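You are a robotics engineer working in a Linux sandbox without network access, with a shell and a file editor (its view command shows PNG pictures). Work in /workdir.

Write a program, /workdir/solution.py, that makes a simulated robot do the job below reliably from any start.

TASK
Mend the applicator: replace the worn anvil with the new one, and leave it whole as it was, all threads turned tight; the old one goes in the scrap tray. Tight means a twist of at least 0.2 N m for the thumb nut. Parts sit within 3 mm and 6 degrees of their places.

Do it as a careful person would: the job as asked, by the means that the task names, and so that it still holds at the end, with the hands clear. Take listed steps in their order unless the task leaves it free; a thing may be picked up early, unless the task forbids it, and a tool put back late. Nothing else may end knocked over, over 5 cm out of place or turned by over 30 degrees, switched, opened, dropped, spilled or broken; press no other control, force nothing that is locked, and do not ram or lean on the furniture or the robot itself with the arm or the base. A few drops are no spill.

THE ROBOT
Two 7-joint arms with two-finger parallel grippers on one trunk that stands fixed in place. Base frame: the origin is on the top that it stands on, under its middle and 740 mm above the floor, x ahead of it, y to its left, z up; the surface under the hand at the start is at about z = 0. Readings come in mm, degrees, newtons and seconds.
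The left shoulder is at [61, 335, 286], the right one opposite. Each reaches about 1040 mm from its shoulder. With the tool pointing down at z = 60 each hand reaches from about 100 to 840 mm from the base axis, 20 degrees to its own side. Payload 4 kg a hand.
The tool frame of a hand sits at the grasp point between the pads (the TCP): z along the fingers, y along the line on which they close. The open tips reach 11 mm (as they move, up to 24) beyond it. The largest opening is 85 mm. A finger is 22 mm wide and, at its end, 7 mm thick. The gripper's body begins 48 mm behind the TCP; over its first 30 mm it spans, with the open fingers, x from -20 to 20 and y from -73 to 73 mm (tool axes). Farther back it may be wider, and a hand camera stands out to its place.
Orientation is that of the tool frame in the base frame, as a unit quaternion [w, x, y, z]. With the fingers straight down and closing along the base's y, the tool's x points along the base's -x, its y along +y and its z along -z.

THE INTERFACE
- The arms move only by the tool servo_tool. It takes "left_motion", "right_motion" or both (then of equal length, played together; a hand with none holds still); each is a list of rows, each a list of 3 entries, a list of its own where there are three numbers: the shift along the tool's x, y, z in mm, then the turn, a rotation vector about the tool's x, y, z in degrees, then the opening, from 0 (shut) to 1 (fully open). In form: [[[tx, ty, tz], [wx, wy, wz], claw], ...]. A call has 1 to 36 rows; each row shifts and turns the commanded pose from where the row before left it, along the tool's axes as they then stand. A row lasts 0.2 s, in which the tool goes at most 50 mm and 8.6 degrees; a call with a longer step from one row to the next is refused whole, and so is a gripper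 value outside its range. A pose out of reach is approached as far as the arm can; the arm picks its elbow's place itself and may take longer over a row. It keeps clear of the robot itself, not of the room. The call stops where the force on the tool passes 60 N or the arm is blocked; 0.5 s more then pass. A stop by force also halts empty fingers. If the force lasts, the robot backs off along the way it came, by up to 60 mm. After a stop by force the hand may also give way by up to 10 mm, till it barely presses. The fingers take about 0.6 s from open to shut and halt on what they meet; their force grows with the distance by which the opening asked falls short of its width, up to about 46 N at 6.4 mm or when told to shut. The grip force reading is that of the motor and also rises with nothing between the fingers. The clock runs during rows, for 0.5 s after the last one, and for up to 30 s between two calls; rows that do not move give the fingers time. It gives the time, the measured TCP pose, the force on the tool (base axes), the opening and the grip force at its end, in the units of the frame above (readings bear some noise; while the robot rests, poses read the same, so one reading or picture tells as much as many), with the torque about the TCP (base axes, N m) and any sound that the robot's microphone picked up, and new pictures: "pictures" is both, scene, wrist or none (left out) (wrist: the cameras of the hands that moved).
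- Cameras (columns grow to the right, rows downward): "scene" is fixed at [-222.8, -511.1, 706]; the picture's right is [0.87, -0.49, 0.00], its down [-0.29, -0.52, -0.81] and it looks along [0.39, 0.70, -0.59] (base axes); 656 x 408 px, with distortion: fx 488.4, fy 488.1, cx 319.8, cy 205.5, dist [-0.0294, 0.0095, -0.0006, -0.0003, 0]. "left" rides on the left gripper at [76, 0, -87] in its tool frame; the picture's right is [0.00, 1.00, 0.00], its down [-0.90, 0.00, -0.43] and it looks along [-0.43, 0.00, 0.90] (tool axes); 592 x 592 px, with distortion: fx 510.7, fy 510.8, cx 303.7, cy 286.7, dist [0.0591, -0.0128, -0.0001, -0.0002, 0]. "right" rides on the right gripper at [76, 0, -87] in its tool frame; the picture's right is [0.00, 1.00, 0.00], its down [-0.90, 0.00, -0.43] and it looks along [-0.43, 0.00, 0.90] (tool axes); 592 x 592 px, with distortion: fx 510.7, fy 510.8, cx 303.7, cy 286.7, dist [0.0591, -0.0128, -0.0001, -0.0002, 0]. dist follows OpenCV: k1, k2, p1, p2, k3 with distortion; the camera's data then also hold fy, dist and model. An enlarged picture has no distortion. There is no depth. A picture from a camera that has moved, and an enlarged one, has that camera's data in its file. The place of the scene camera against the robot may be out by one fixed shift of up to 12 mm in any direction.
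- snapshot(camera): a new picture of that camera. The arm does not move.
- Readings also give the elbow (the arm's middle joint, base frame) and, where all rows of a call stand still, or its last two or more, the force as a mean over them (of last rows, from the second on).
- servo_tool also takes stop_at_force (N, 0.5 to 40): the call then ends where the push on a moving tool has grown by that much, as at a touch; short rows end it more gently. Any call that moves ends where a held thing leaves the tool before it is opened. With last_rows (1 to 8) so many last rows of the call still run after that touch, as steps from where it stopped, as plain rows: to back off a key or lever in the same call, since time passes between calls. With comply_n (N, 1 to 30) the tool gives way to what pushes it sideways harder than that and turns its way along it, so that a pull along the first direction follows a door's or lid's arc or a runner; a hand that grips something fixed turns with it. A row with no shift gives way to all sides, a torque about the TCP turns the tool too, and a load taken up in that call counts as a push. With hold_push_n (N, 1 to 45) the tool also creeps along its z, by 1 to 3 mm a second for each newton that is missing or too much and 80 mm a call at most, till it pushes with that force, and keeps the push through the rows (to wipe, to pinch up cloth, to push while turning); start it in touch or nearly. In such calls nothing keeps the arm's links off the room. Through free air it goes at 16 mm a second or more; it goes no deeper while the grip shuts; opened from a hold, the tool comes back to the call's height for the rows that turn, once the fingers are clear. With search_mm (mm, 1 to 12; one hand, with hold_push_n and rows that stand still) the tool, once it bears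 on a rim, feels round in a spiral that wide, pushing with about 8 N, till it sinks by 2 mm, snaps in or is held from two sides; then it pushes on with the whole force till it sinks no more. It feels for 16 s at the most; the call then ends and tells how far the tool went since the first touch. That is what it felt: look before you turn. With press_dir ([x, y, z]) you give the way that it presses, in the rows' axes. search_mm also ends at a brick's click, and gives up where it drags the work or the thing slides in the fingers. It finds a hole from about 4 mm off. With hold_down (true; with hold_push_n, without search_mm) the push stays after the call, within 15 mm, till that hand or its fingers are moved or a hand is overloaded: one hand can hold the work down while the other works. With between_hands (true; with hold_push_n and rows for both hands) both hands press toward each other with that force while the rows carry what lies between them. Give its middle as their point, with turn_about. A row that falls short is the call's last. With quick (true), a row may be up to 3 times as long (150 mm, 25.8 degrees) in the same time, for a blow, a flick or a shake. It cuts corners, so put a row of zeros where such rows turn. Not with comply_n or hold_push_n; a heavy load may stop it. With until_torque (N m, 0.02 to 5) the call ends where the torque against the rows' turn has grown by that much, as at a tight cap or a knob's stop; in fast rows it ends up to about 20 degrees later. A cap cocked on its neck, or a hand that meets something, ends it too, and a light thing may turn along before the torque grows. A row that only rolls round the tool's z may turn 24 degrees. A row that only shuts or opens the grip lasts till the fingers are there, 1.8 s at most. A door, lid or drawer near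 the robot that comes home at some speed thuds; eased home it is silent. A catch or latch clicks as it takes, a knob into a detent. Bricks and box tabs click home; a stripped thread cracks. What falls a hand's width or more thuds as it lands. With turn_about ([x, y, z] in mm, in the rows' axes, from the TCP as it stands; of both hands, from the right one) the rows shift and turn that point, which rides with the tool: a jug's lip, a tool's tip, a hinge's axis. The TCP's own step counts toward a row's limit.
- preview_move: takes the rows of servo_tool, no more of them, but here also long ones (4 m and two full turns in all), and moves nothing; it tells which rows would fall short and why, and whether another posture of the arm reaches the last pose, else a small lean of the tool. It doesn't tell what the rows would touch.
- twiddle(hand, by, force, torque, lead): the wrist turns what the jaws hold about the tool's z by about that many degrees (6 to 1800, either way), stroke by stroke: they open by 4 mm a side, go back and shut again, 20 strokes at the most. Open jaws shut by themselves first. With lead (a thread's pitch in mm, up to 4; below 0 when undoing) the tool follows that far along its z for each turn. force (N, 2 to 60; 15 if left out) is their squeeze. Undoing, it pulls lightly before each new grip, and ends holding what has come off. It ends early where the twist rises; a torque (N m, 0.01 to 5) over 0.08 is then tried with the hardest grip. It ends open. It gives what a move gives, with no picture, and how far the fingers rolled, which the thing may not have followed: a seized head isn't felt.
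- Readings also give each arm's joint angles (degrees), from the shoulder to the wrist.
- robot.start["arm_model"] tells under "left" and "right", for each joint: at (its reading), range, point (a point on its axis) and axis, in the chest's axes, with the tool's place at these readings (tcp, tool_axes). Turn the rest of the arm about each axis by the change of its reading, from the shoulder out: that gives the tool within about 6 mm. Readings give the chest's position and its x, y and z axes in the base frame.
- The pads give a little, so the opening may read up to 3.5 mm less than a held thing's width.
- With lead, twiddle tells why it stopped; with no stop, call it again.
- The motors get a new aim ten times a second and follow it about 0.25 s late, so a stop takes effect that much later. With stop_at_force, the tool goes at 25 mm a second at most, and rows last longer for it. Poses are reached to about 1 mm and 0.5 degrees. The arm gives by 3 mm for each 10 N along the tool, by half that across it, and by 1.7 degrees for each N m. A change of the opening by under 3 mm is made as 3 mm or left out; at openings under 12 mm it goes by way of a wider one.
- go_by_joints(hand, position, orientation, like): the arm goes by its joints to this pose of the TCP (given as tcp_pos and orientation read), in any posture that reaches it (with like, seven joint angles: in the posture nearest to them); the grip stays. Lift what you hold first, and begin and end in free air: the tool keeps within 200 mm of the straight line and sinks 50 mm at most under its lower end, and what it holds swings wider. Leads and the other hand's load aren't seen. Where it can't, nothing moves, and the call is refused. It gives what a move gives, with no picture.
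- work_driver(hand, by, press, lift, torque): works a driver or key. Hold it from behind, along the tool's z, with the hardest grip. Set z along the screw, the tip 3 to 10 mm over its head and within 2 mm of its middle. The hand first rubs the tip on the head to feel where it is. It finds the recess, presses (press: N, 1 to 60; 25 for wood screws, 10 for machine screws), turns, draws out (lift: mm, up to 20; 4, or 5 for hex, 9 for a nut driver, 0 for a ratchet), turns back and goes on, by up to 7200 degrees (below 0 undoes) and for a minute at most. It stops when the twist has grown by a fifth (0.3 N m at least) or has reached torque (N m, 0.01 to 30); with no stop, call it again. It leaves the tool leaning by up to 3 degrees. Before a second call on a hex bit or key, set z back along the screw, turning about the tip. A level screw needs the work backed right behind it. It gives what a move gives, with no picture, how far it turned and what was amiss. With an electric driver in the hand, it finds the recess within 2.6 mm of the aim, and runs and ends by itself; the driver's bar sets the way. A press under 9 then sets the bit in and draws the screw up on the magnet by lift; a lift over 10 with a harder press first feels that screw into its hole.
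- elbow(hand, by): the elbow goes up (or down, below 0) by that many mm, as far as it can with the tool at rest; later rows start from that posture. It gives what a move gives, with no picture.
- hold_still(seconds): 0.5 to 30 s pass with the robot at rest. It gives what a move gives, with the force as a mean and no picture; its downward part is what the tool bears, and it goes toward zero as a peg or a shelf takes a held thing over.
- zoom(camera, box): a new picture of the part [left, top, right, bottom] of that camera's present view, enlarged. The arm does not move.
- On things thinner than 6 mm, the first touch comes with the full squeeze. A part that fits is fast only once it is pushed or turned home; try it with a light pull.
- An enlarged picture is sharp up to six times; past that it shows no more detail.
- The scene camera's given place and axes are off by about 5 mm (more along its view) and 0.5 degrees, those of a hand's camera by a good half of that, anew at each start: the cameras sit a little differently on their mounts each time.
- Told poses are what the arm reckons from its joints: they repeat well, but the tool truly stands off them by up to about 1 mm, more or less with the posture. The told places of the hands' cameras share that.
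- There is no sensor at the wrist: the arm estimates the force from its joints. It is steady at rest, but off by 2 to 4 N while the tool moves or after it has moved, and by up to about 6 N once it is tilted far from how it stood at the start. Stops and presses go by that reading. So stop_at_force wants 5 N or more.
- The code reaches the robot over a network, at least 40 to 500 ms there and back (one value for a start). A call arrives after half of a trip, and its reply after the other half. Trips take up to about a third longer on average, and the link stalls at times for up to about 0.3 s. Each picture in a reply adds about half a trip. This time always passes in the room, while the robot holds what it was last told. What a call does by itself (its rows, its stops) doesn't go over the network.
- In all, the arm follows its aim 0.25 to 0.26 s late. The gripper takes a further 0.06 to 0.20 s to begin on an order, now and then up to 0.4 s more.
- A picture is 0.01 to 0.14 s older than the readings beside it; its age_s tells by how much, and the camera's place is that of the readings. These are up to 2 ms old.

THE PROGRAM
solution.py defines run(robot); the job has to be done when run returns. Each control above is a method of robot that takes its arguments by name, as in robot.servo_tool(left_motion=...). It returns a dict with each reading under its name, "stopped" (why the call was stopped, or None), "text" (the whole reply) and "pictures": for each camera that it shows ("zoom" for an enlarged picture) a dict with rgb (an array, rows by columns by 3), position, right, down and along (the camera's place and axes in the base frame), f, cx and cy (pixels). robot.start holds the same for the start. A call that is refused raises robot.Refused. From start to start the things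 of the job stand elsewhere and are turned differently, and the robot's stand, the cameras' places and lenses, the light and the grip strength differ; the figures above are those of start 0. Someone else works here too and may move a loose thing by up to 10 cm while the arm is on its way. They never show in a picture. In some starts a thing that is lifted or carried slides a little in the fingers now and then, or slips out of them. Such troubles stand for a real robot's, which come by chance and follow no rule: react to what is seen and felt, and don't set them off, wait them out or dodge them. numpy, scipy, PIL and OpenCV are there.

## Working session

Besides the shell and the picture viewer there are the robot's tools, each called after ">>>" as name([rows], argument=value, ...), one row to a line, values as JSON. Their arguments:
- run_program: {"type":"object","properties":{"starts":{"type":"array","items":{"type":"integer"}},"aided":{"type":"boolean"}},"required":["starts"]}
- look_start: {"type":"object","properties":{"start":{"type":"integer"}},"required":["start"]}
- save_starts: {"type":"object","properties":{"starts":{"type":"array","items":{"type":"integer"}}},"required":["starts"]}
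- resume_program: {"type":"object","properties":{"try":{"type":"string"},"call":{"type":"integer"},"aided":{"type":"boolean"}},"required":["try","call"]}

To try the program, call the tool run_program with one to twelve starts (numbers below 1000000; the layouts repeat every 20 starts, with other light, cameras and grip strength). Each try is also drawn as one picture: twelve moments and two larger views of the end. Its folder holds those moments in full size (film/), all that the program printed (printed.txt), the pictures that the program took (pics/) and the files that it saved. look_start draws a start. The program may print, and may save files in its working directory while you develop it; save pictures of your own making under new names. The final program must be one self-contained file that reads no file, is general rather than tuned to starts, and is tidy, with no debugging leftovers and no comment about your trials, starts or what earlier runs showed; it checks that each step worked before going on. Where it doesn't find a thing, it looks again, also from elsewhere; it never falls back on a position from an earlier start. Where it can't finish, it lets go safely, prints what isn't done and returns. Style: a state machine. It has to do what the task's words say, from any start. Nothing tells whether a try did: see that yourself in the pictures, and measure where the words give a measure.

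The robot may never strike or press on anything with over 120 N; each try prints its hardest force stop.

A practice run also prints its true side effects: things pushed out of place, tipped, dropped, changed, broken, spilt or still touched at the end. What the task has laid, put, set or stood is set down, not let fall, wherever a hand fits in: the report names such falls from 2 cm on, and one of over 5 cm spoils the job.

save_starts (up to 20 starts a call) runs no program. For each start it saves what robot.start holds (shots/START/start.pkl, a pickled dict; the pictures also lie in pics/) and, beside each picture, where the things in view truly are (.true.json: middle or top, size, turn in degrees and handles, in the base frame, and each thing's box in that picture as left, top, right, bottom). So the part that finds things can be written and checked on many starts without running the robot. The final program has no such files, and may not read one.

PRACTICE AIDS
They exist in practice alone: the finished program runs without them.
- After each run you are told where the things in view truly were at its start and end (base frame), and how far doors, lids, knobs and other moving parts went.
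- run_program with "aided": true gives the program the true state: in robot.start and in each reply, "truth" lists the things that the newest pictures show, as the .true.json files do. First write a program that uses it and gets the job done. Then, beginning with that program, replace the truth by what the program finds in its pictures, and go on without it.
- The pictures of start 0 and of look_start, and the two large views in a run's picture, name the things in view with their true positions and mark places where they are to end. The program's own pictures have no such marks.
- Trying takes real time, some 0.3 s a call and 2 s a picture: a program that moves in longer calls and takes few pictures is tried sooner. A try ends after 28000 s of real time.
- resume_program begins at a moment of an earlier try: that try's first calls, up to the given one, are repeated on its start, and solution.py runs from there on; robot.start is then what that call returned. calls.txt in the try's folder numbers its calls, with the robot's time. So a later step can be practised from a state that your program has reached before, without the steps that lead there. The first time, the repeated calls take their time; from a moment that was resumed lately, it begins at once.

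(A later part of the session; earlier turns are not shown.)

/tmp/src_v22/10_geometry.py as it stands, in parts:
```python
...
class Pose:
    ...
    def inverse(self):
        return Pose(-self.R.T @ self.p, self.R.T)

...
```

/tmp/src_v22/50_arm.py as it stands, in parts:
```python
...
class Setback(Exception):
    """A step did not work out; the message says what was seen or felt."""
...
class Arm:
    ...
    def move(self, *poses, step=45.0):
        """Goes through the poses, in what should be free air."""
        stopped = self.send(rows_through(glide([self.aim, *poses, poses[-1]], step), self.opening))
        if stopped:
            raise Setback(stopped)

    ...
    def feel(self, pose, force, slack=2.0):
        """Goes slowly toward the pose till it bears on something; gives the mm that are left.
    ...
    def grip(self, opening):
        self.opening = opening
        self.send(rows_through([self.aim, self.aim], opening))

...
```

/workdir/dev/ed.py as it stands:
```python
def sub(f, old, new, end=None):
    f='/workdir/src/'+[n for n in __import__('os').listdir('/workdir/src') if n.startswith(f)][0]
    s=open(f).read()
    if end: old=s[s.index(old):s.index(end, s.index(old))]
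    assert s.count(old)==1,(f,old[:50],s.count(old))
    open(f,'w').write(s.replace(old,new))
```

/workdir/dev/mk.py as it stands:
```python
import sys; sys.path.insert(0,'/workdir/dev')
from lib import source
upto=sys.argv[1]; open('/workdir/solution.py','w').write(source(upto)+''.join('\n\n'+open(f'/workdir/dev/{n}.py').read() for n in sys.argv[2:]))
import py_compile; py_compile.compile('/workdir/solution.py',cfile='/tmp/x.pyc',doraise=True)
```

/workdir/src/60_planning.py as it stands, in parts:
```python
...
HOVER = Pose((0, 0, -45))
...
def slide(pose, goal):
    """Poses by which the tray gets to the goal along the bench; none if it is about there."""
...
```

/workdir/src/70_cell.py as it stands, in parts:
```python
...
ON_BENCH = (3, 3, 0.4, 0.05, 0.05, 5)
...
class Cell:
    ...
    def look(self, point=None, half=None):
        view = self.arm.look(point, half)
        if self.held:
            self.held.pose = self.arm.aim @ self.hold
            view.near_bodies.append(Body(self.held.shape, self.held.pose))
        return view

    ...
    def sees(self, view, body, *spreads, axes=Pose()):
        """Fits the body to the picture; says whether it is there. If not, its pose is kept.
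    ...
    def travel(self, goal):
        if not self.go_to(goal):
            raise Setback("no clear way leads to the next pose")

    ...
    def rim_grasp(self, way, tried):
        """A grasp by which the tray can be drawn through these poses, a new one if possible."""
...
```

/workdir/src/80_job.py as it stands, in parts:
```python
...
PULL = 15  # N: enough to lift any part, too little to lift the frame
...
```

```bash
cd /workdir; cat src/60_planning.py src/30_shapes.py
```

```text
# ---------------------------------------------------------------- parts, grasps and room

PITCH = 1.25
THREAD = 7.9  # how far a nut rises before it comes off
STEEPEST = 62  # the most that the tool may lean
HOVER = Pose((0, 0, -45))
SIDEWAYS = rotation("y", 90)
LEANS = (0, -17, 17, -34, 34)
YARD = np.array([370.0, -170.0, 0.0])  # where the arm has most room to put things down


class Grasp(Pose):
    """A pose of the tool in a part's frame, with the part's width between the pads and the
    opening of the jaws on their way in. In a `rough` one the part may lie otherwise than thought:
    it is good only for bringing the part out into the open."""

    def __init__(self, pose, width, opening, rough=False):
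        super().__init__(pose.p, pose.R)
        self.width, self.opening, self.rough = width, opening, rough

    def lowest(self, pose):
        """The height of the open hand's lowest point, with the part at this pose."""
        return (pose @ self).points(hand_points(self.opening))[:, 2].min()


@dataclasses.dataclass
class Kind:
    """How one sort of part is handled."""

    shape: Shape
    period: int  # degrees after which it looks the same
    mouth: float  # height in the frame at which it comes free of its seat
    rests: list  # how it can be put down: first as it is parked, last the farthest from that
    grasps: list  # those that have room at its seat
    pinches: list  # those for picking it up wherever it has fallen

    def tilts(self):
        """Orientations all round, apart from the spin, in which it may lean on something."""
        tilts = [rest.R for rest in self.rests]
        for pitch in np.arange(20, 180, 23):
            count = int(np.ceil(self.period / 25 * np.sin(np.radians(pitch))))
            tilts += [rotation("y", pitch) @ rotation("z", self.period * k / count)
                      for k in range(count)]
        return tilts

    def onward_grasps(self, rest):
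        """The grasps that take it on from a rest: to its seat, or to one nearer the parked rest."""
        def lean(grasp, *rests):
            return max(lean_of(r @ grasp) if grasp.lowest(r) > 0 else np.inf for r in rests)

        if rest is self.rests[0]:
            return self.grasps[:2]
        leans = [min(lean(grasp, rest, better) for better in self.rests[:self.rests.index(rest)])
                 for grasp in self.pinches]
        limit = min(STEEPEST, min(leans) + 6)
        return [grasp for grasp, lean in zip(self.pinches, leans) if lean < limit]


def rests_of(shape, *tilts):
    turns = [rotation(axis, degrees) for axis, degrees in tilts]
    return [Pose(-np.min(shape.corners @ turn[2]) * UP, turn) for turn in turns]


def grasps_at(jaws, points, distances, yaws, leans=(0,), top=np.eye(3)):
    """Grasps that aim at a point of the part, with the tool's origin some distance short of it."""
    return [Grasp(Pose(point, top @ rotation("z", yaw) @ rotation("y", lean))
                  @ downward(distance * UP, 0), *jaws)
            for distance, point, yaw, lean in itertools.product(distances, points, yaws, leans)]


def anvil_kind(shape):
    jaws = 13.8, 30
    return Kind(
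        shape, 180, 40, rests_of(shape, ("y", 0), ("y", 92.5), ("x", 101.5)),
        [grasp for lean in (0, 15, 22, 30) for yaw, sign in ((0, -1), (180, 1))
         for grasp in grasps_at(jaws, [(0, 0, 29)], [16], [yaw], [sign * lean])],
        grasps_at((13, 24), [(0, 0, 26)], (18, 22, 26), [0], range(-105, 106, 15))
        + grasps_at((13, 24), [(0, 0, 26)], (18, 22, 26), [90], range(-150, 151, 15))
        + grasps_at((13, 24), [(0, 0, 35)], [20], (0, 90), range(-135, 136, 15))
        + grasps_at((24, 32), [(0, 0, 2)], [20], [0], range(-135, 136, 15))
        + grasps_at((16, 24), [(0, 0, 2)], [20], [90], range(-135, 136, 15))
        + grasps_at((43, 51), [(0, 0, 21.5)], [19], [90], range(-180, 180, 15), top=SIDEWAYS))


def plate_kind(shape):
    """A plate that stands on its edge is taken by its faces, and put down so that it tips flat."""
    thickness, leans = shape.corners[:, 2].max(), range(-30, 31, 15)
    return Kind(
        shape, 180, 71.2, rests_of(shape, ("y", 0), ("y", -55), ("y", -90)),
        grasps_at((32, 39), [(0, -41, 4)], [21.7], [-90]),
        grasps_at((32, 39), [(0, y, 4) for y in (0, -20, 20, -41, 41)], (21.7, 25), [-90], leans)
        + grasps_at((thickness, 20), [(0, y, thickness / 2) for y in (0, -30, 30, -55, 55)],
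                    (24, 30), (-90, 90), leans, top=SIDEWAYS))


NUT_WIDTH, NUT_OPENING = NUT_JAWS = 25.6, 33
NUT_KIND = Kind(
    NUT, 15, 71.2, rests_of(NUT, ("y", 0), ("y", 90), ("y", 180)),
    grasps_at(NUT_JAWS, [(0, 0, 15)], [18], (-150, -180, -120, -210)),
    grasps_at(NUT_JAWS, [(0, 0, 15)], (18, 21), (0, 180), range(-180, 180, 15))
    + grasps_at(NUT_JAWS, [(0, 0, 8.5)], [19], (0, 180), (-150, -135, 135, 150))
    + grasps_at((21.4, 29), [(0, 0, 10.7)], [18], (-90, 90), range(-30, 31, 15), top=SIDEWAYS.T))
# The ram is too heavy to be turned over by its shank: for that it is taken by flat faces.
RAM_KIND = Kind(
    RAM, 360, 98.2, rests_of(RAM, ("y", -31), ("x", 85), ("x", -85), ("y", 84)),
    grasps_at((17.8, 38), [(-12, 0, 85)], [13], (-90, -270)),
    grasps_at((17.8, 38), [(-12, 0, 85)], [19], range(0, 360, 15), (-15, 0, 15))
    + grasps_at((20, 34), [(0, 0, 36)], [17], (-90, 90), [-120, -105, -90, 90, 105, 120])
    + grasps_at((74, 85), [(-21, 0, 58.5)], [8], (-90, 90), range(-90, 91, 9))
    + grasps_at((30, 42), [(-38, 0, 58.5)], [17], [0], (-27, -55, -84))
    + grasps_at((30, 42), [(-38, 0, 58.5)], [17], [180], (27, 55, 84)))
KINDS = {"worn anvil": anvil_kind(WORN_ANVIL), "new anvil": anvil_kind(NEW_ANVIL),
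         "keeper": plate_kind(KEEPER), "guide": plate_kind(GUIDE),
         "far nut": NUT_KIND, "near nut": NUT_KIND, "ram": RAM_KIND}
RIM_JAWS = 14, 32
RIM_GRASPS = [
    grasp for lean in LEANS for side in (-1, 1) for grasp in
    grasps_at(RIM_JAWS, [(x, 69 * side, 27) for x in (0, -15, 15)], [20], (0, 180), [lean])
    + grasps_at(RIM_JAWS, [(54 * side, y, 27) for y in (0, -30, 30)], [20], (-90, 90), [lean])]


class Part(Body):
    """A part of the applicator. `where` is "seat", "bench", "hand" or "tray"; a part on its seat
    is `home` once it is known to be fully down, and tight if it is a nut."""

    def __init__(self, name, pose, where):
        self.name, self.kind, self.where, self.home = name, KINDS[name], where, where == "seat"
        self.seat, self.grasp = SEATS["anvil" if "anvil" in name else name], None
        self.failed_grasps = []
        super().__init__(self.kind.shape, pose)

    def alike(self, pose):
        """The poses that look the same as this one."""
        return [pose.rolled(turn) for turn in range(0, 360, self.kind.period)]

    def stands(self):
        """Whether it rests on the bench as a parked part does."""
        rest = self.kind.rests[0]
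        return angle_between(self.pose.R[2], rest.R[2]) < 5 and abs(self.pose.p[2] - rest.p[2]) < 3

    def as_it_is(self):
        """Its present orientation, as a rest."""
        return Pose(-np.min(self.shape.corners @ self.pose.R[2]) * UP, self.pose.R)

    def deep_holds(self, points, facing):
        """Yields (doubt, grasp) for a hand that faces the part so. The part has to be widest a
        little behind the finger tips; the doubt is least for a deep hold near its middle."""
        x, y, z = facing.inverse().points(points).T
        reach = int(self.shape.radius / 3.5)
        for aside, depth in itertools.product(3.5 * np.arange(-reach, reach + 1), (4.2, 8, 13, 20)):
            under = np.abs(x - aside) < 12
            tips = z.min(where=under, initial=np.inf) + depth
            between, behind = y[under & (z < tips)], y[under & (z < tips - 3)]
            if len(behind) > 15 and max(6, np.ptp(between) - 0.7) < np.ptp(behind) < WIDEST - 7:
                width, centre = round(np.ptp(between)), (between.min() + between.max()) / 2
                tool = facing @ Pose((aside, centre, tips - tip_reach(width)))
                skew = width - np.ptp(np.r_[centre, y[(np.abs(x - aside) < 4) & (z < tips)]])
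                doubt = np.hypot(aside, centre) + 2 * skew + width / 3 + 150 / depth
                yield doubt, Grasp(tool, width, width + 5, rough=True)

    def rough_grasps(self, room):
        """Yields grasps from all sides that just have room, the surest and most upright first."""
        points, ranked = np.vstack([self.shape.edges[:, :3], self.shape.outline]), []
        yaws = np.arange(0, 360, 15) + heading(self.pose.R[:, np.ptp(points, 0).argmax()])
        for roll, lean, yaw in itertools.product(LEANS, LEANS, yaws):
            turn = Pose(R=rotation("y", lean) @ rotation("x", roll))
            facing = self.pose.inverse() @ downward(self.middle, yaw) @ turn
            ranked += [(doubt + (abs(lean) + abs(roll)) / 3, grasp)
                       for doubt, grasp in self.deep_holds(points, facing)]
        itself, failed = Room([Body(self.shape, self.pose)]), [g for g in self.failed_grasps if g]
        for _, grasp in sorted(ranked, key=lambda entry: entry[0]):
            tool = self.pose @ grasp
            if (room.admits(tool, grasp.opening, -12)
                    and itself.clears([tool], hand_points(grasp.opening), -12)
                    and not any(is_near(grasp, other, 8, 20) for other in failed)):
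                yield grasp


def winding_of(tool):
    return abs(coordinates(tool)[5] - relaxed_yaw(tool))


def in_easy_reach(tool, winding=158, spare=0.0, shifts=0.0):
    """Whether the arm is not folded, stretched or swung out, nor its wrist bent or wound too far,
    with the tool at this pose or at each of some shifts from it."""
    x, y, z = (wrist_of(tool) + shifts).T
    out, reach, bearing = np.hypot(x, y), np.hypot(np.hypot(x, y), z), np.degrees(np.arctan2(y, x))
    bow = (FOREARM ** 2 + reach ** 2 - UPPER_ARM ** 2) / (2 * FOREARM * reach)
    forearm = np.arctan2(z, out) - np.arccos(np.clip(bow, -1, 1))
    along, lean = tool.R[:, 2], lean_of(tool)
    bent_in = (along[0] * x + along[1] * y) / out * np.sin(forearm) - along[2] * np.cos(forearm)
    bent_aside = np.abs(along[1] * x - along[0] * y) / out
    return ((out > 268 + 2 * spare) & (reach < min(715 - 8 * spare, 725)) & (lean < STEEPEST)
            & (bearing > 2 * max(spare, 0) - 4 + lean / 4) & (bearing < 120)
            & (bent_in > 0.3 * bent_aside)
            & (np.abs(wrapped(coordinates(tool)[5] - bearing + 180)) < winding))


def way_in(tool):
    """Poses by which the hand comes down to this one, the last part along its fingers."""
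    path = [tool @ Pose(HOVER.p * share) for share in (0, 0.33, 0.67, 1)]
    return path + [path[-1].raised(rise) for rise in (25, 50)]


class Room:
    """The free space among some bodies, above the bench."""

    def __init__(self, bodies):
        self.solids = [solid.moved(body.pose) for body in bodies for solid in body.shape.solids]
        self.berths = np.array([body.shape.berth for body in bodies for _ in body.shape.solids])
        self.limits = np.inf
        self.bounds = np.array([(s.corners.min(0), s.corners.max(0)) for s in self.solids])

    def allow(self, points):
        """Makes do with less distance from whatever is already that near to these points."""
        self.limits = np.array([solid.distance(points).min() - 1 for solid in self.solids])

    def clears(self, poses, points, spare=0.0):
        """Whether points that ride with the tool keep their distance at each of its poses."""
        berths = np.minimum(np.maximum(self.berths + spare, 1), self.limits)
        for pose in poses:
            placed = pose.points(points)
            gaps = np.maximum(self.bounds[:, 0] - placed.max(0), placed.min(0) - self.bounds[:, 1])
            if placed[:, 2].min() < 0 or any(self.solids[k].distance(placed).min() < berths[k]
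                                             for k in np.flatnonzero(gaps.max(1) < berths)):
                return False
        return True

    def admits(self, tool, opening, spare=0.0, winding=158):
        """Whether the open hand can get to this pose."""
        return (in_easy_reach(tool, winding, spare)
                and self.clears(way_in(tool), hand_points(opening), spare))

    def footprints(self):
        """The cells of the map that have something on them or over them."""
        taken = np.zeros(GRID_SIZE, np.uint8)
        for solid in self.solids:
            corners = np.int32(cells_of(solid.corners)[::-1]).T.copy()
            cv2.fillConvexPoly(taken, cv2.convexHull(corners), 1)
        return taken > 0


def parking_places(part, rest, free, shunned, reachable):
    """Poses on the free cells of the map, the best first: near the yard, with room round them,
    and apart from the shunned bodies, to which the hand has yet to go."""
    slack = cv2.distanceTransform(np.uint8(free), cv2.DIST_L2, 5) * CELL
    grid = np.pad(np.argwhere(slack[::5, ::5] > 15) * 5 * CELL + GRID_CORNER, ((0, 0), (0, 1)))
    places = []
    for yaw in range(-180, 180, 15):
        turned = Pose(R=rotation("z", yaw)) @ rest
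        turned = turned.shifted(-turned.points(part.shape.middle) * [1, 1, 0])
        spots, outline = grid[reachable(turned, grid)], turned.points(part.shape.outline)
        points = spots[:, None, :2] + outline[::3, :2]
        room = slack[cells_of(points)].min(1)
        cost = np.linalg.norm(spots - YARD, axis=1) + 0.4 * abs(yaw) + 8 * np.maximum(0, 35 - room)
        for body in shunned:
            gap = np.linalg.norm(points - body.middle[:2], axis=2).min(1) - body.shape.radius
            cost += 10 * np.maximum(0, 20 + outline[:, 2].max() / 2 - gap)
        places += [(cost[k], turned, spots[k]) for k in np.flatnonzero(room >= 10)]
    return (turned.shifted(spot) for _, turned, spot in sorted(places, key=lambda place: place[0]))


def slide(pose, goal):
    """Poses by which the tray gets to the goal along the bench; none if it is about there."""
    shift = (goal.p - pose.p) * [1, 1, 0]
    turn = wrapped(heading(goal.R[:, 0]) - heading(pose.R[:, 0]), 180)
    if np.linalg.norm(shift) < 20 and abs(turn) < 12:
        return []
    return [pose.spun(turn * share).shifted(shift * share) for share in np.linspace(0, 1, 7)]


def tray_places(tray):
    """Poses of an anvil on the tray's floor, those nearest to its middle first."""
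    spots = sorted(itertools.product((0, -10, 10, -20, 20), (0, -12, 12, -24, 24, -35, 35)),
                   key=np.linalg.norm)
    return [tray.pose @ Pose((*spot, 6), rotation("z", yaw))
            for spot in spots for yaw in range(0, 360, 15)]
# ---------------------------------------------------------------- shapes, in mm

def plate_shape(thickness, window, top, side):
    z = (0, thickness)
    bar = box(about(16), about(47.1), z, top, side=side, holes=[box(*map(about, window), z)])
    return Shape(bar, *(disc(13.1, z, top, (0, y), side=side, holes=[disc(4.5, z, at=(0, y))])
                        for y in (-54, 54)))


def anvil_shape(top, side, band):
    post = about(6.75)
    roof = Solid(rectangle(post, post, 35.6), rectangle(about(5.85), about(2), 43), top, side)
    return Shape(box(about(8), about(12), (0, 11.3), side),
                 box(post, post, (11.3, 31.3), side),
                 box(about(6.95), about(6.95), (31.3, 35.6), band), roof, spacing=1)


def tip_reach(opening):
    """How far the finger tips stand beyond the tool's origin."""
    return 24.3 - 13.3 * (max(opening - 10, 0) / 75) ** 2.3


@functools.cache
def fingers_shape(opening):
    """The fingers as the hand camera sees them."""
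    tip, solids = tip_reach(opening) - 4.45, []
    for side in (-1, 1):
        def out(inner, outer):
            return sorted((side * (opening / 2 + inner), side * (opening / 2 + outer)))
        pad = (tip - 33.7, tip)
        solids += [box(about(11), out(0, 1.5), pad, "dark"), box(about(11), out(1.5, 6.5), pad),
                   box(about(8), out(6.5, 16), (tip - 38, tip - 1), "dark", exact=False),
                   Solid(rectangle(about(18), out(-4, 55), tip - 80),
                         rectangle(about(13), out(3, 23), tip - 35), "dark", exact=False)]
    return Shape(*solids, spacing=1)


@functools.cache
def hand_points(opening):
    """Points all over the fingers, gripper, camera and wrist, for finding room."""
    tip, half = tip_reach(opening), opening / 2
    solids = [Solid(rectangle(about(13), about(max(66, half + 31)), -68),
                    rectangle(about(13), about(half + 32), tip - 49), "any"),
              box(about(20), about(half + 22), (-80, tip - 42)), disc(38, (-135, -76)),
              box((40, 100), about(48), (-120, -72)), disc(48, (-340, -135))]
    for side in (-1, 1):
        solids += [box(about(11), sorted((side * half, side * (half + 7))), (tip - 38, tip)),
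                   box(about(9), sorted((side * half, side * (half + 16))), (tip - 38, tip - 6))]
    return np.vstack([solid.outline(10 if solid.radius < 60 else 25) for solid in solids])


FRAME = Shape(
    box(about(54.7), about(79.6), (8, 24.1), "paint"),
    box((-38.1, -5.9), about(70.1), (24.1, 40), "steel", side="any",
        holes=[box(about(9.4, -22), about(13.4), (28, 40))]),
    box((6.6, 49.2), about(24.3), (24.1, 98.2), "paint",
        holes=[box(about(12.7, 27.9), about(15.7), (40, 98.2))]),
    box(about(12.7, 27.9), about(15.7), (40, 93), exact=False),
    *(disc(3.8, (40, 71.2), "steel", (-22, y), side="any") for y in (-54, 54)),
    *(disc(3.85, (24.1, 24.8), "steel", (x, y), side="any")
      for x in (-46.1, 46.1) for y in (-70.2, 70.2)),
    box((15, 40.3), (-48.6, -24.3), (48, 72.5), "dark", exact=False),
    box(about(8, 28), (-68, -48.6), (52, 68), exact=False))
NEST = Shape(
    box(about(82), about(114), (0, 8), "steel", side="any", exact=False),
    *(box(sorted((i * a, i * 64)), sorted((j * b, j * 89)), (8, 20), exact=False)
      for i in (-1, 1) for j in (-1, 1) for a, b in ((56, 48), (24, 81))))
KEEPER = plate_shape(10, (8, 8.5), "dark", "dark")
GUIDE = plate_shape(8, (9.75, 11.5), "brass", "any")
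NEW_ANVIL = anvil_shape("steel", "any", "green")
WORN_ANVIL = anvil_shape("brown", "brown", "red")
BORE = [disc(4.3, (0, 21.4))]
NUT = Shape(disc(7.4, (0, 9.7), "brass", holes=BORE), disc(12.8, (9.7, 20.55), "dark", holes=BORE),
            disc(12.8, (20.55, 21.4), "dark", taper=0.5, holes=BORE), spacing=1)
RAM = Shape(
    box(about(10), about(13), (3.5, 54), "steel", side="any"),
    Solid(rectangle(about(8), about(11), 0), rectangle(about(10), about(13), 3.5),
          "any", exact=False),
    box((-58, 16), about(15), (54, 63), "steel", side="any"),
    box((-54, -46), about(8.4), (29.6, 54), "dark", exact=False),
    disc(18, (64.4, 72.8), "brass", (-12, 0)),
    disc(8.9, (72.8, 92), "steel", (-12, 0), side="any"))
WELL = [box(about(47), about(62), (6, 40))]
TRAY = Shape(box(about(50), about(65), (0, 40), "crate", holes=WELL),
             box(about(61), about(76), (34, 35.5), "crate", holes=WELL), spacing=3)
LEAFLET = Shape(Solid(rectangle((0, 193), about(210), 0), rectangle((140, 150), about(210), 265),
                      "any", exact=False), berth=15)
TRUNK = Body(Shape(
    disc(47, (0, 70), exact=False), box((-100, 71), about(27.5), (86, 105), exact=False),
    Solid(rectangle(about(22), about(22), 115), rectangle(about(22, -200), about(22), 700),
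          "any", exact=False),
    *(disc(50, (0, 400), at=(60, y), exact=False) for y in (-330, 330)), berth=3), Pose())

# Where each part sits in the frame, whose x runs from the anvil to the tower.
SEATS = {"anvil": Pose((-22, 0, 28)), "keeper": Pose((-22, 0, 40)), "guide": Pose((-22, 0, 50)),
         "far nut": Pose((-22, 54, 58)), "near nut": Pose((-22, -54, 58)), "ram": Pose((28, 0, 46))}
APPLICATOR = Shape(*FRAME.solids, *(
    solid.moved(SEATS[seat]) for seat, shape in
    (("keeper", KEEPER), ("guide", GUIDE), ("far nut", NUT), ("near nut", NUT), ("ram", RAM))
    for solid in shape.solids), spacing=2)
```

```bash
cd /workdir/dev; cp -r ../src /tmp/src_v23; PYTHONPATH=. python - <<'EOF'
from ed import sub
sub('80', '        cell, arm, way = self.cell, self.arm, slide(self.cell.tray.pose, self.tray_home)\n',
'''        cell, arm, tray = self.cell, self.arm, self.cell.tray
        grasp = cell.rim_grasp(slide(tray.pose, self.tray_home), self.rim_grasps)
        if grasp is None:
            return self.finish
        self.rim_grasps.append(grasp)
        cell.travel(tray.pose @ grasp @ HOVER)
        if not cell.sees(cell.look(), tray, ON_BENCH):
            raise Setback("the tray is not where it was")
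        arm.move(tray.pose @ grasp @ HOVER)
        if arm.feel(tray.pose @ grasp, 12) > 2.5:
            raise Setback("the fingers met something on their way to the tray's rim")
        arm.grip(grasp.width - 4)
        for pose in slide(tray.pose, self.tray_home)[1:]:
            if arm.feel(pose @ grasp, PULL, slack=4) > 4:
                raise Setback("the tray is caught on something")
            self.part.pose, tray.pose = pose @ tray.pose.inverse() @ self.part.pose, pose
''', end='        arm.grip(grasp.opening)\n        arm.move(arm.aim @ HOVER, step=20)\n        return self.choose\n\n    # Ending')
EOF
cd ..; sed -n '/def check_tray/,/# Ending/p' src/80_job.py; awk 'length>100{print FILENAME": "FNR}' src/*.py; cat dev/x_tray.py; cat dev/dbg.py | head -80; cat dev/sm.py; ls runs | tail -20
```

```text
    def check_tray(self):
        """Sees whether the tray has been knocked out of its place, and the anvil out of it."""
        cell, self.part = self.cell, self.cell.parts["worn anvil"]
        cell.follow_tray()
        if not slide(cell.tray.pose, self.tray_home):
            return self.finish
        cell.find_part(self.part, cell.tray.middle)
        return self.draw_tray if self.part.where == "tray" else self.choose

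    def draw_tray(self):
        """Draws the tray back to its place, with a light grip on its rim."""
        cell, arm, tray = self.cell, self.arm, self.cell.tray
        grasp = cell.rim_grasp(slide(tray.pose, self.tray_home), self.rim_grasps)
        if grasp is None:
            return self.finish
        self.rim_grasps.append(grasp)
        cell.travel(tray.pose @ grasp @ HOVER)
        if not cell.sees(cell.look(), tray, ON_BENCH):
            raise Setback("the tray is not where it was")
        arm.move(tray.pose @ grasp @ HOVER)
        if arm.feel(tray.pose @ grasp, 12) > 2.5:
            raise Setback("the fingers met something on their way to the tray's rim")
        arm.grip(grasp.width - 4)
        for pose in slide(tray.pose, self.tray_home)[1:]:
            if arm.feel(pose @ grasp, PULL, slack=4) > 4:
                raise Setback("the tray is caught on something")
            self.part.pose, tray.pose = pose @ tray.pose.inverse() @ self.part.pose, pose
        arm.grip(grasp.opening)
        arm.move(arm.aim @ HOVER, step=20)
        return self.choose

    # Ending
# ---- dev only: lets the ram go beside the tray, or shifts the tray, to test putting it back
RNG, NOW = np.random.default_rng(), {}
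_carry, _send, _choose = Job.carry, Arm.send, Job.choose
def carry(job):
    key = 'ram' + job.destination
    NOW['job'] = job; NOW['drop'] = job.part.name == 'ram' and key not in NOW and RNG.random() < 0.7; NOW[key] = job.part.name == 'ram' or NOW.get(key)
    if not NOW[key]: del NOW[key]
    try: return _carry(job)
    finally: NOW['drop'] = False
def send(arm, rows, **stops):
    if NOW.get('drop') and len(rows) > 2:
        aim, job = arm.aim, NOW['job']
        for k, (a, b, _) in enumerate(rows):
            aim = aim @ motion(np.r_[a, b]); q = job.cell.tray.pose.inverse().points(aim.p)
            if abs(q[0]) < 95 and abs(q[1]) < 125:
                NOW['drop'] = False; o = min(1, (job.part.grasp.width + 14) / 85)
                _send(arm, rows[:k] + [[a, b, o] for a, b, _ in rows[k:k + 3]]); _send(arm, rows_through([arm.aim, arm.aim.raised(20), arm.aim.raised(40)], o * 85)); _send(arm, rows_through([arm.aim, arm.aim], 0))
                log(f'!! DROP ram at row {k} of {len(rows)}'); raise Setback('dropped on purpose')
    return _send(arm, rows, **stops)
def choose(job):
    c = job.cell
    if c.parts['ram'].home and c.parts['worn anvil'].where == 'tray' and 'shifted' not in NOW and not (job.tray_home and slide(c.tray.pose, job.tray_home)):
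        NOW['shifted'] = True; home = job.tray_home or c.tray.pose; job.part = c.parts['worn anvil']
        for _ in range(200):
            a, d = np.radians(RNG.uniform(-200, 20)), RNG.uniform(50, 110); P = home.spun(RNG.normal() * 20).shifted((d * np.cos(a), d * np.sin(a), 0))
            if Room(c.bodies(c.tray, job.part)).clears([P.raised(2)], TRAY.outline) and c.ground.bench[cells_of(P.points(TRAY.outline))].all() and c.rim_grasp(slide(c.tray.pose, P), []): break
        else: return _choose(job)
        job.tray_home = P; print('shifting the tray to', pstr(P))
        try: job.draw_tray()
        finally: job.tray_home = home; job.rim_grasps = []
        c.tray.pose = home
    return _choose(job)
Job.carry, Arm.send, Job.choose = carry, send, choose
# ---- dev only: tracing
TRUTH = {'worn anvil': 'worn anvil', 'new anvil': 'new anvil', 'keeper': 'anvil keeper', 'guide': 'terminal guide', 'far nut': 'thumb nut', 'near nut': 'thumb nut', 'ram': 'applicator ram'}
SHAPES = {id(v): k for k, v in globals().items() if isinstance(v, Shape)}
def pstr(P):
    return f'{P.p} yaw {heading(P.R[:, 0]):.2f} tilt {np.degrees(P.R[:2, 2])}'
_fit, _agreement = fit, agreement
def fit(views, body, others, spread, axes=Pose()):
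    before = body.pose; s = _fit(views, body, others, spread, axes)
    d = Pose(before.points(body.shape.middle), axes.R).inverse().points(body.middle); r = axes.R.T @ before.R @ before.turn_to(body.pose)
    log(f'    fit {SHAPES.get(id(body.shape), "?")} sup {s:.2f} moved {np.round(d, 2).tolist()} {np.round(r, 2).tolist()} ->', pstr(body.pose))
    return s
def agreement(views, body, others):
    a = _agreement(views, body, others); log(f'    agree {a:.2f}'); return a
def dump(job, name):
    c, a = job.cell, job.arm; P = lambda p: None if p is None else (p.p, p.R)
    d = dict(state=name, call=job.robot.n, parts={n: (P(p.pose), p.where, P(p.grasp)) for n, p in c.parts.items()}, jaws={n: (p.grasp.width, p.grasp.opening, p.grasp.rough) for n, p in c.parts.items() if p.grasp}, awaited=[p.name for p in c.awaited], held=c.held and c.held.name, hold=P(c.hold),
             fixtures=[(SHAPES.get(id(b.shape)), P(b.pose)) for b in c.fixtures[1:]], bare=c.ground and np.packbits(c.ground.bare), bench=c.ground and np.packbits(c.ground.bench),
             error=P(a.camera.error), gain=a.camera.gain, mount=P(a.mount), aim=P(a.aim), opening=a.opening, lens={k: v for k, v in a.lens.items() if k != 'rgb'},
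             more={n: dict(home=p.home) for n, p in c.parts.items()}, part=job.part and job.part.name, destination=job.destination, goal=P(job.goal))
    pickle.dump(d, open(f's{job.robot.n:04d}_{name}.pkl', 'wb'))
def traced(name, f):
    def state(job, *a):
        log(f'== {name} {job.part and job.part.name} -> {job.destination} (call {job.robot.n}, real {time.time() - job.robot.t0:.0f})')
        if job.part:
            T = [t for t in job.robot.truth if t['name'] == TRUTH[job.part.name] and 'centre' in t]
            if T:
                t = min(T, key=lambda t: np.linalg.norm(t['centre'] - job.part.middle)); log('   TRUE', t['centre'], (t['yaw'] + 270) % 360 - 180, t['tilt'], 'mine', job.part.middle)
        dump(job, name)
        try: return f(job, *a)
        except Setback as e:
            log('!! SETBACK', name, e); raise
    state.__name__ = name; return state
for _n in STATES:
    if hasattr(Job, _n): setattr(Job, _n, traced(_n, getattr(Job, _n)))
def run(robot):
    if 'RESUME' in globals():
        import base64
        d = pickle.loads(base64.b64decode(RESUME)); robot.start.setdefault('pictures', {})['right'] = {**d['lens'], 'rgb': np.zeros((592, 592, 3))}
        if 'right_tcp_pos' not in robot.start: robot.start.update({k: v for k, v in robot.hold_still(seconds=0.5).items() if k != 'pictures'})
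    job = Job(Spy(robot))
    if 'RESUME' in globals(): resume(job)
    else: job.run()
def resume(job):
    import base64
    d = pickle.loads(base64.b64decode(RESUME)); c, a = job.cell, job.arm; P = lambda t: None if t is None else Pose(*t)
    job.robot.n = d['call']; a.camera.error, a.camera.gain, a.mounts, a.aim, a.opening = P(d['error']), d['gain'], [P(d['mount'])] * 20, P(d['aim']), d['opening']
    a.lens = {**d['lens'], 'rgb': np.zeros((592, 592, 3))}
    c.fixtures = [TRUNK] + [Body(globals()[n], P(p)) for n, p in d['fixtures']]
    for b in c.fixtures:
        if b.shape is FRAME: c.frame = b
        if b.shape is TRAY: c.tray = b
        if b.shape is NEST: c.nest = b
    for n, (p, w, g) in d['parts'].items(): c.parts[n] = Part(n, P(p), w); c.parts[n].grasp = g and Grasp(P(g), *d.get('jaws', {}).get(n, (c.parts[n].kind.grasps[0].width, c.parts[n].kind.grasps[0].opening)))
    c.awaited = {c.parts[n] for n in d.get('awaited', []) if n in c.parts}
    for n, more in d.get('more', {}).items(): c.parts[n].__dict__.update(more)
    c.held = d['held'] and c.parts[d['held']]; c.hold = P(d['hold'])
    g = c.ground = Ground([]); n = GRID_SIZE.prod(); g.bare = np.unpackbits(d['bare'])[:n].reshape(GRID_SIZE) > 0; g.bench = np.unpackbits(d['bench'])[:n].reshape(GRID_SIZE)
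    job.part, job.destination, job.goal = d['part'] and c.parts[d['part']], d['destination'], P(d['goal'])
    job.prepare = getattr(job, d['state']); job.run()
"""compact summary of a batch: python dev/sm.py 020"""
import sys,glob,re,collections
for d in sorted(glob.glob(f'/workdir/runs/{sys.argv[1]}_*')):
    L=open(d+'/log.txt').read().split('\n'); seq=[]; tz=[]; el=0; ins=collections.Counter(); st=''; texts=set(); nut=[]
    for i,l in enumerate(L):
        if l.startswith('== '):
            w=l.split(); st=w[1]; name=l.split(' ->')[0].split(' ',2)[2]; dest=l.split('-> ')[1].split()[0]; call=re.search(r'call (\d+)',l)[1]
            if st=='approach': seq.append(''.join(x[0] for x in name.split())+'>'+dest[0])
            if st=='choose' and 'nut' in name and dest=='seat' and 'TRUE' in L[i+1]: nut.append(L[i+1].split(']')[1].split()[0])
            if st=='search': seq.append('S')
            if st=='tighten': tz.append(0)
        if l.startswith('!!'): seq.append(f'!{st}@{call}')
        if st=='insert' and 'stop_at_force' in l: ins[name]+=1
        if st=='tighten' and ' servo1 ' in l and ' w 3' in l: tz[-1]+=1
        m=re.search(r" e \[([^\]]*)\]",l)
        if m and st!='prepare': el=min(el,int(m[1].split()[1]))
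        if 'TEXT' in l and 'out of reach' not in l and not l.split('TEXT')[1].strip().startswith(('stops so','hardest')): texts.add(l.split('TEXT')[1].strip()[:60])
    print(d.split('_')[-1],' '.join(seq),'| tight strokes',tz,'nut yaw',nut,'ins',[f'{k}:{v}' for k,v in ins.items() if v>1],'elbow',el,list(texts),re.findall(r'real (\d+)',' '.join(L))[-1]+'s')
026_start134
026_start135
026_start136
026_start137
026_start138
026_start139
026_start142
026_start146
026_start147
026_start153
027_start139
027_start159
027_start160
027_start163
027_start167
027_start168
027_start171
027_start174
027_start175
027_start177
```

```bash
cd /workdir; export OMP_NUM_THREADS=1; python dev/mk.py 99 spy dbg x_tray && wc -l solution.py
```

```text
2119 solution.py
```

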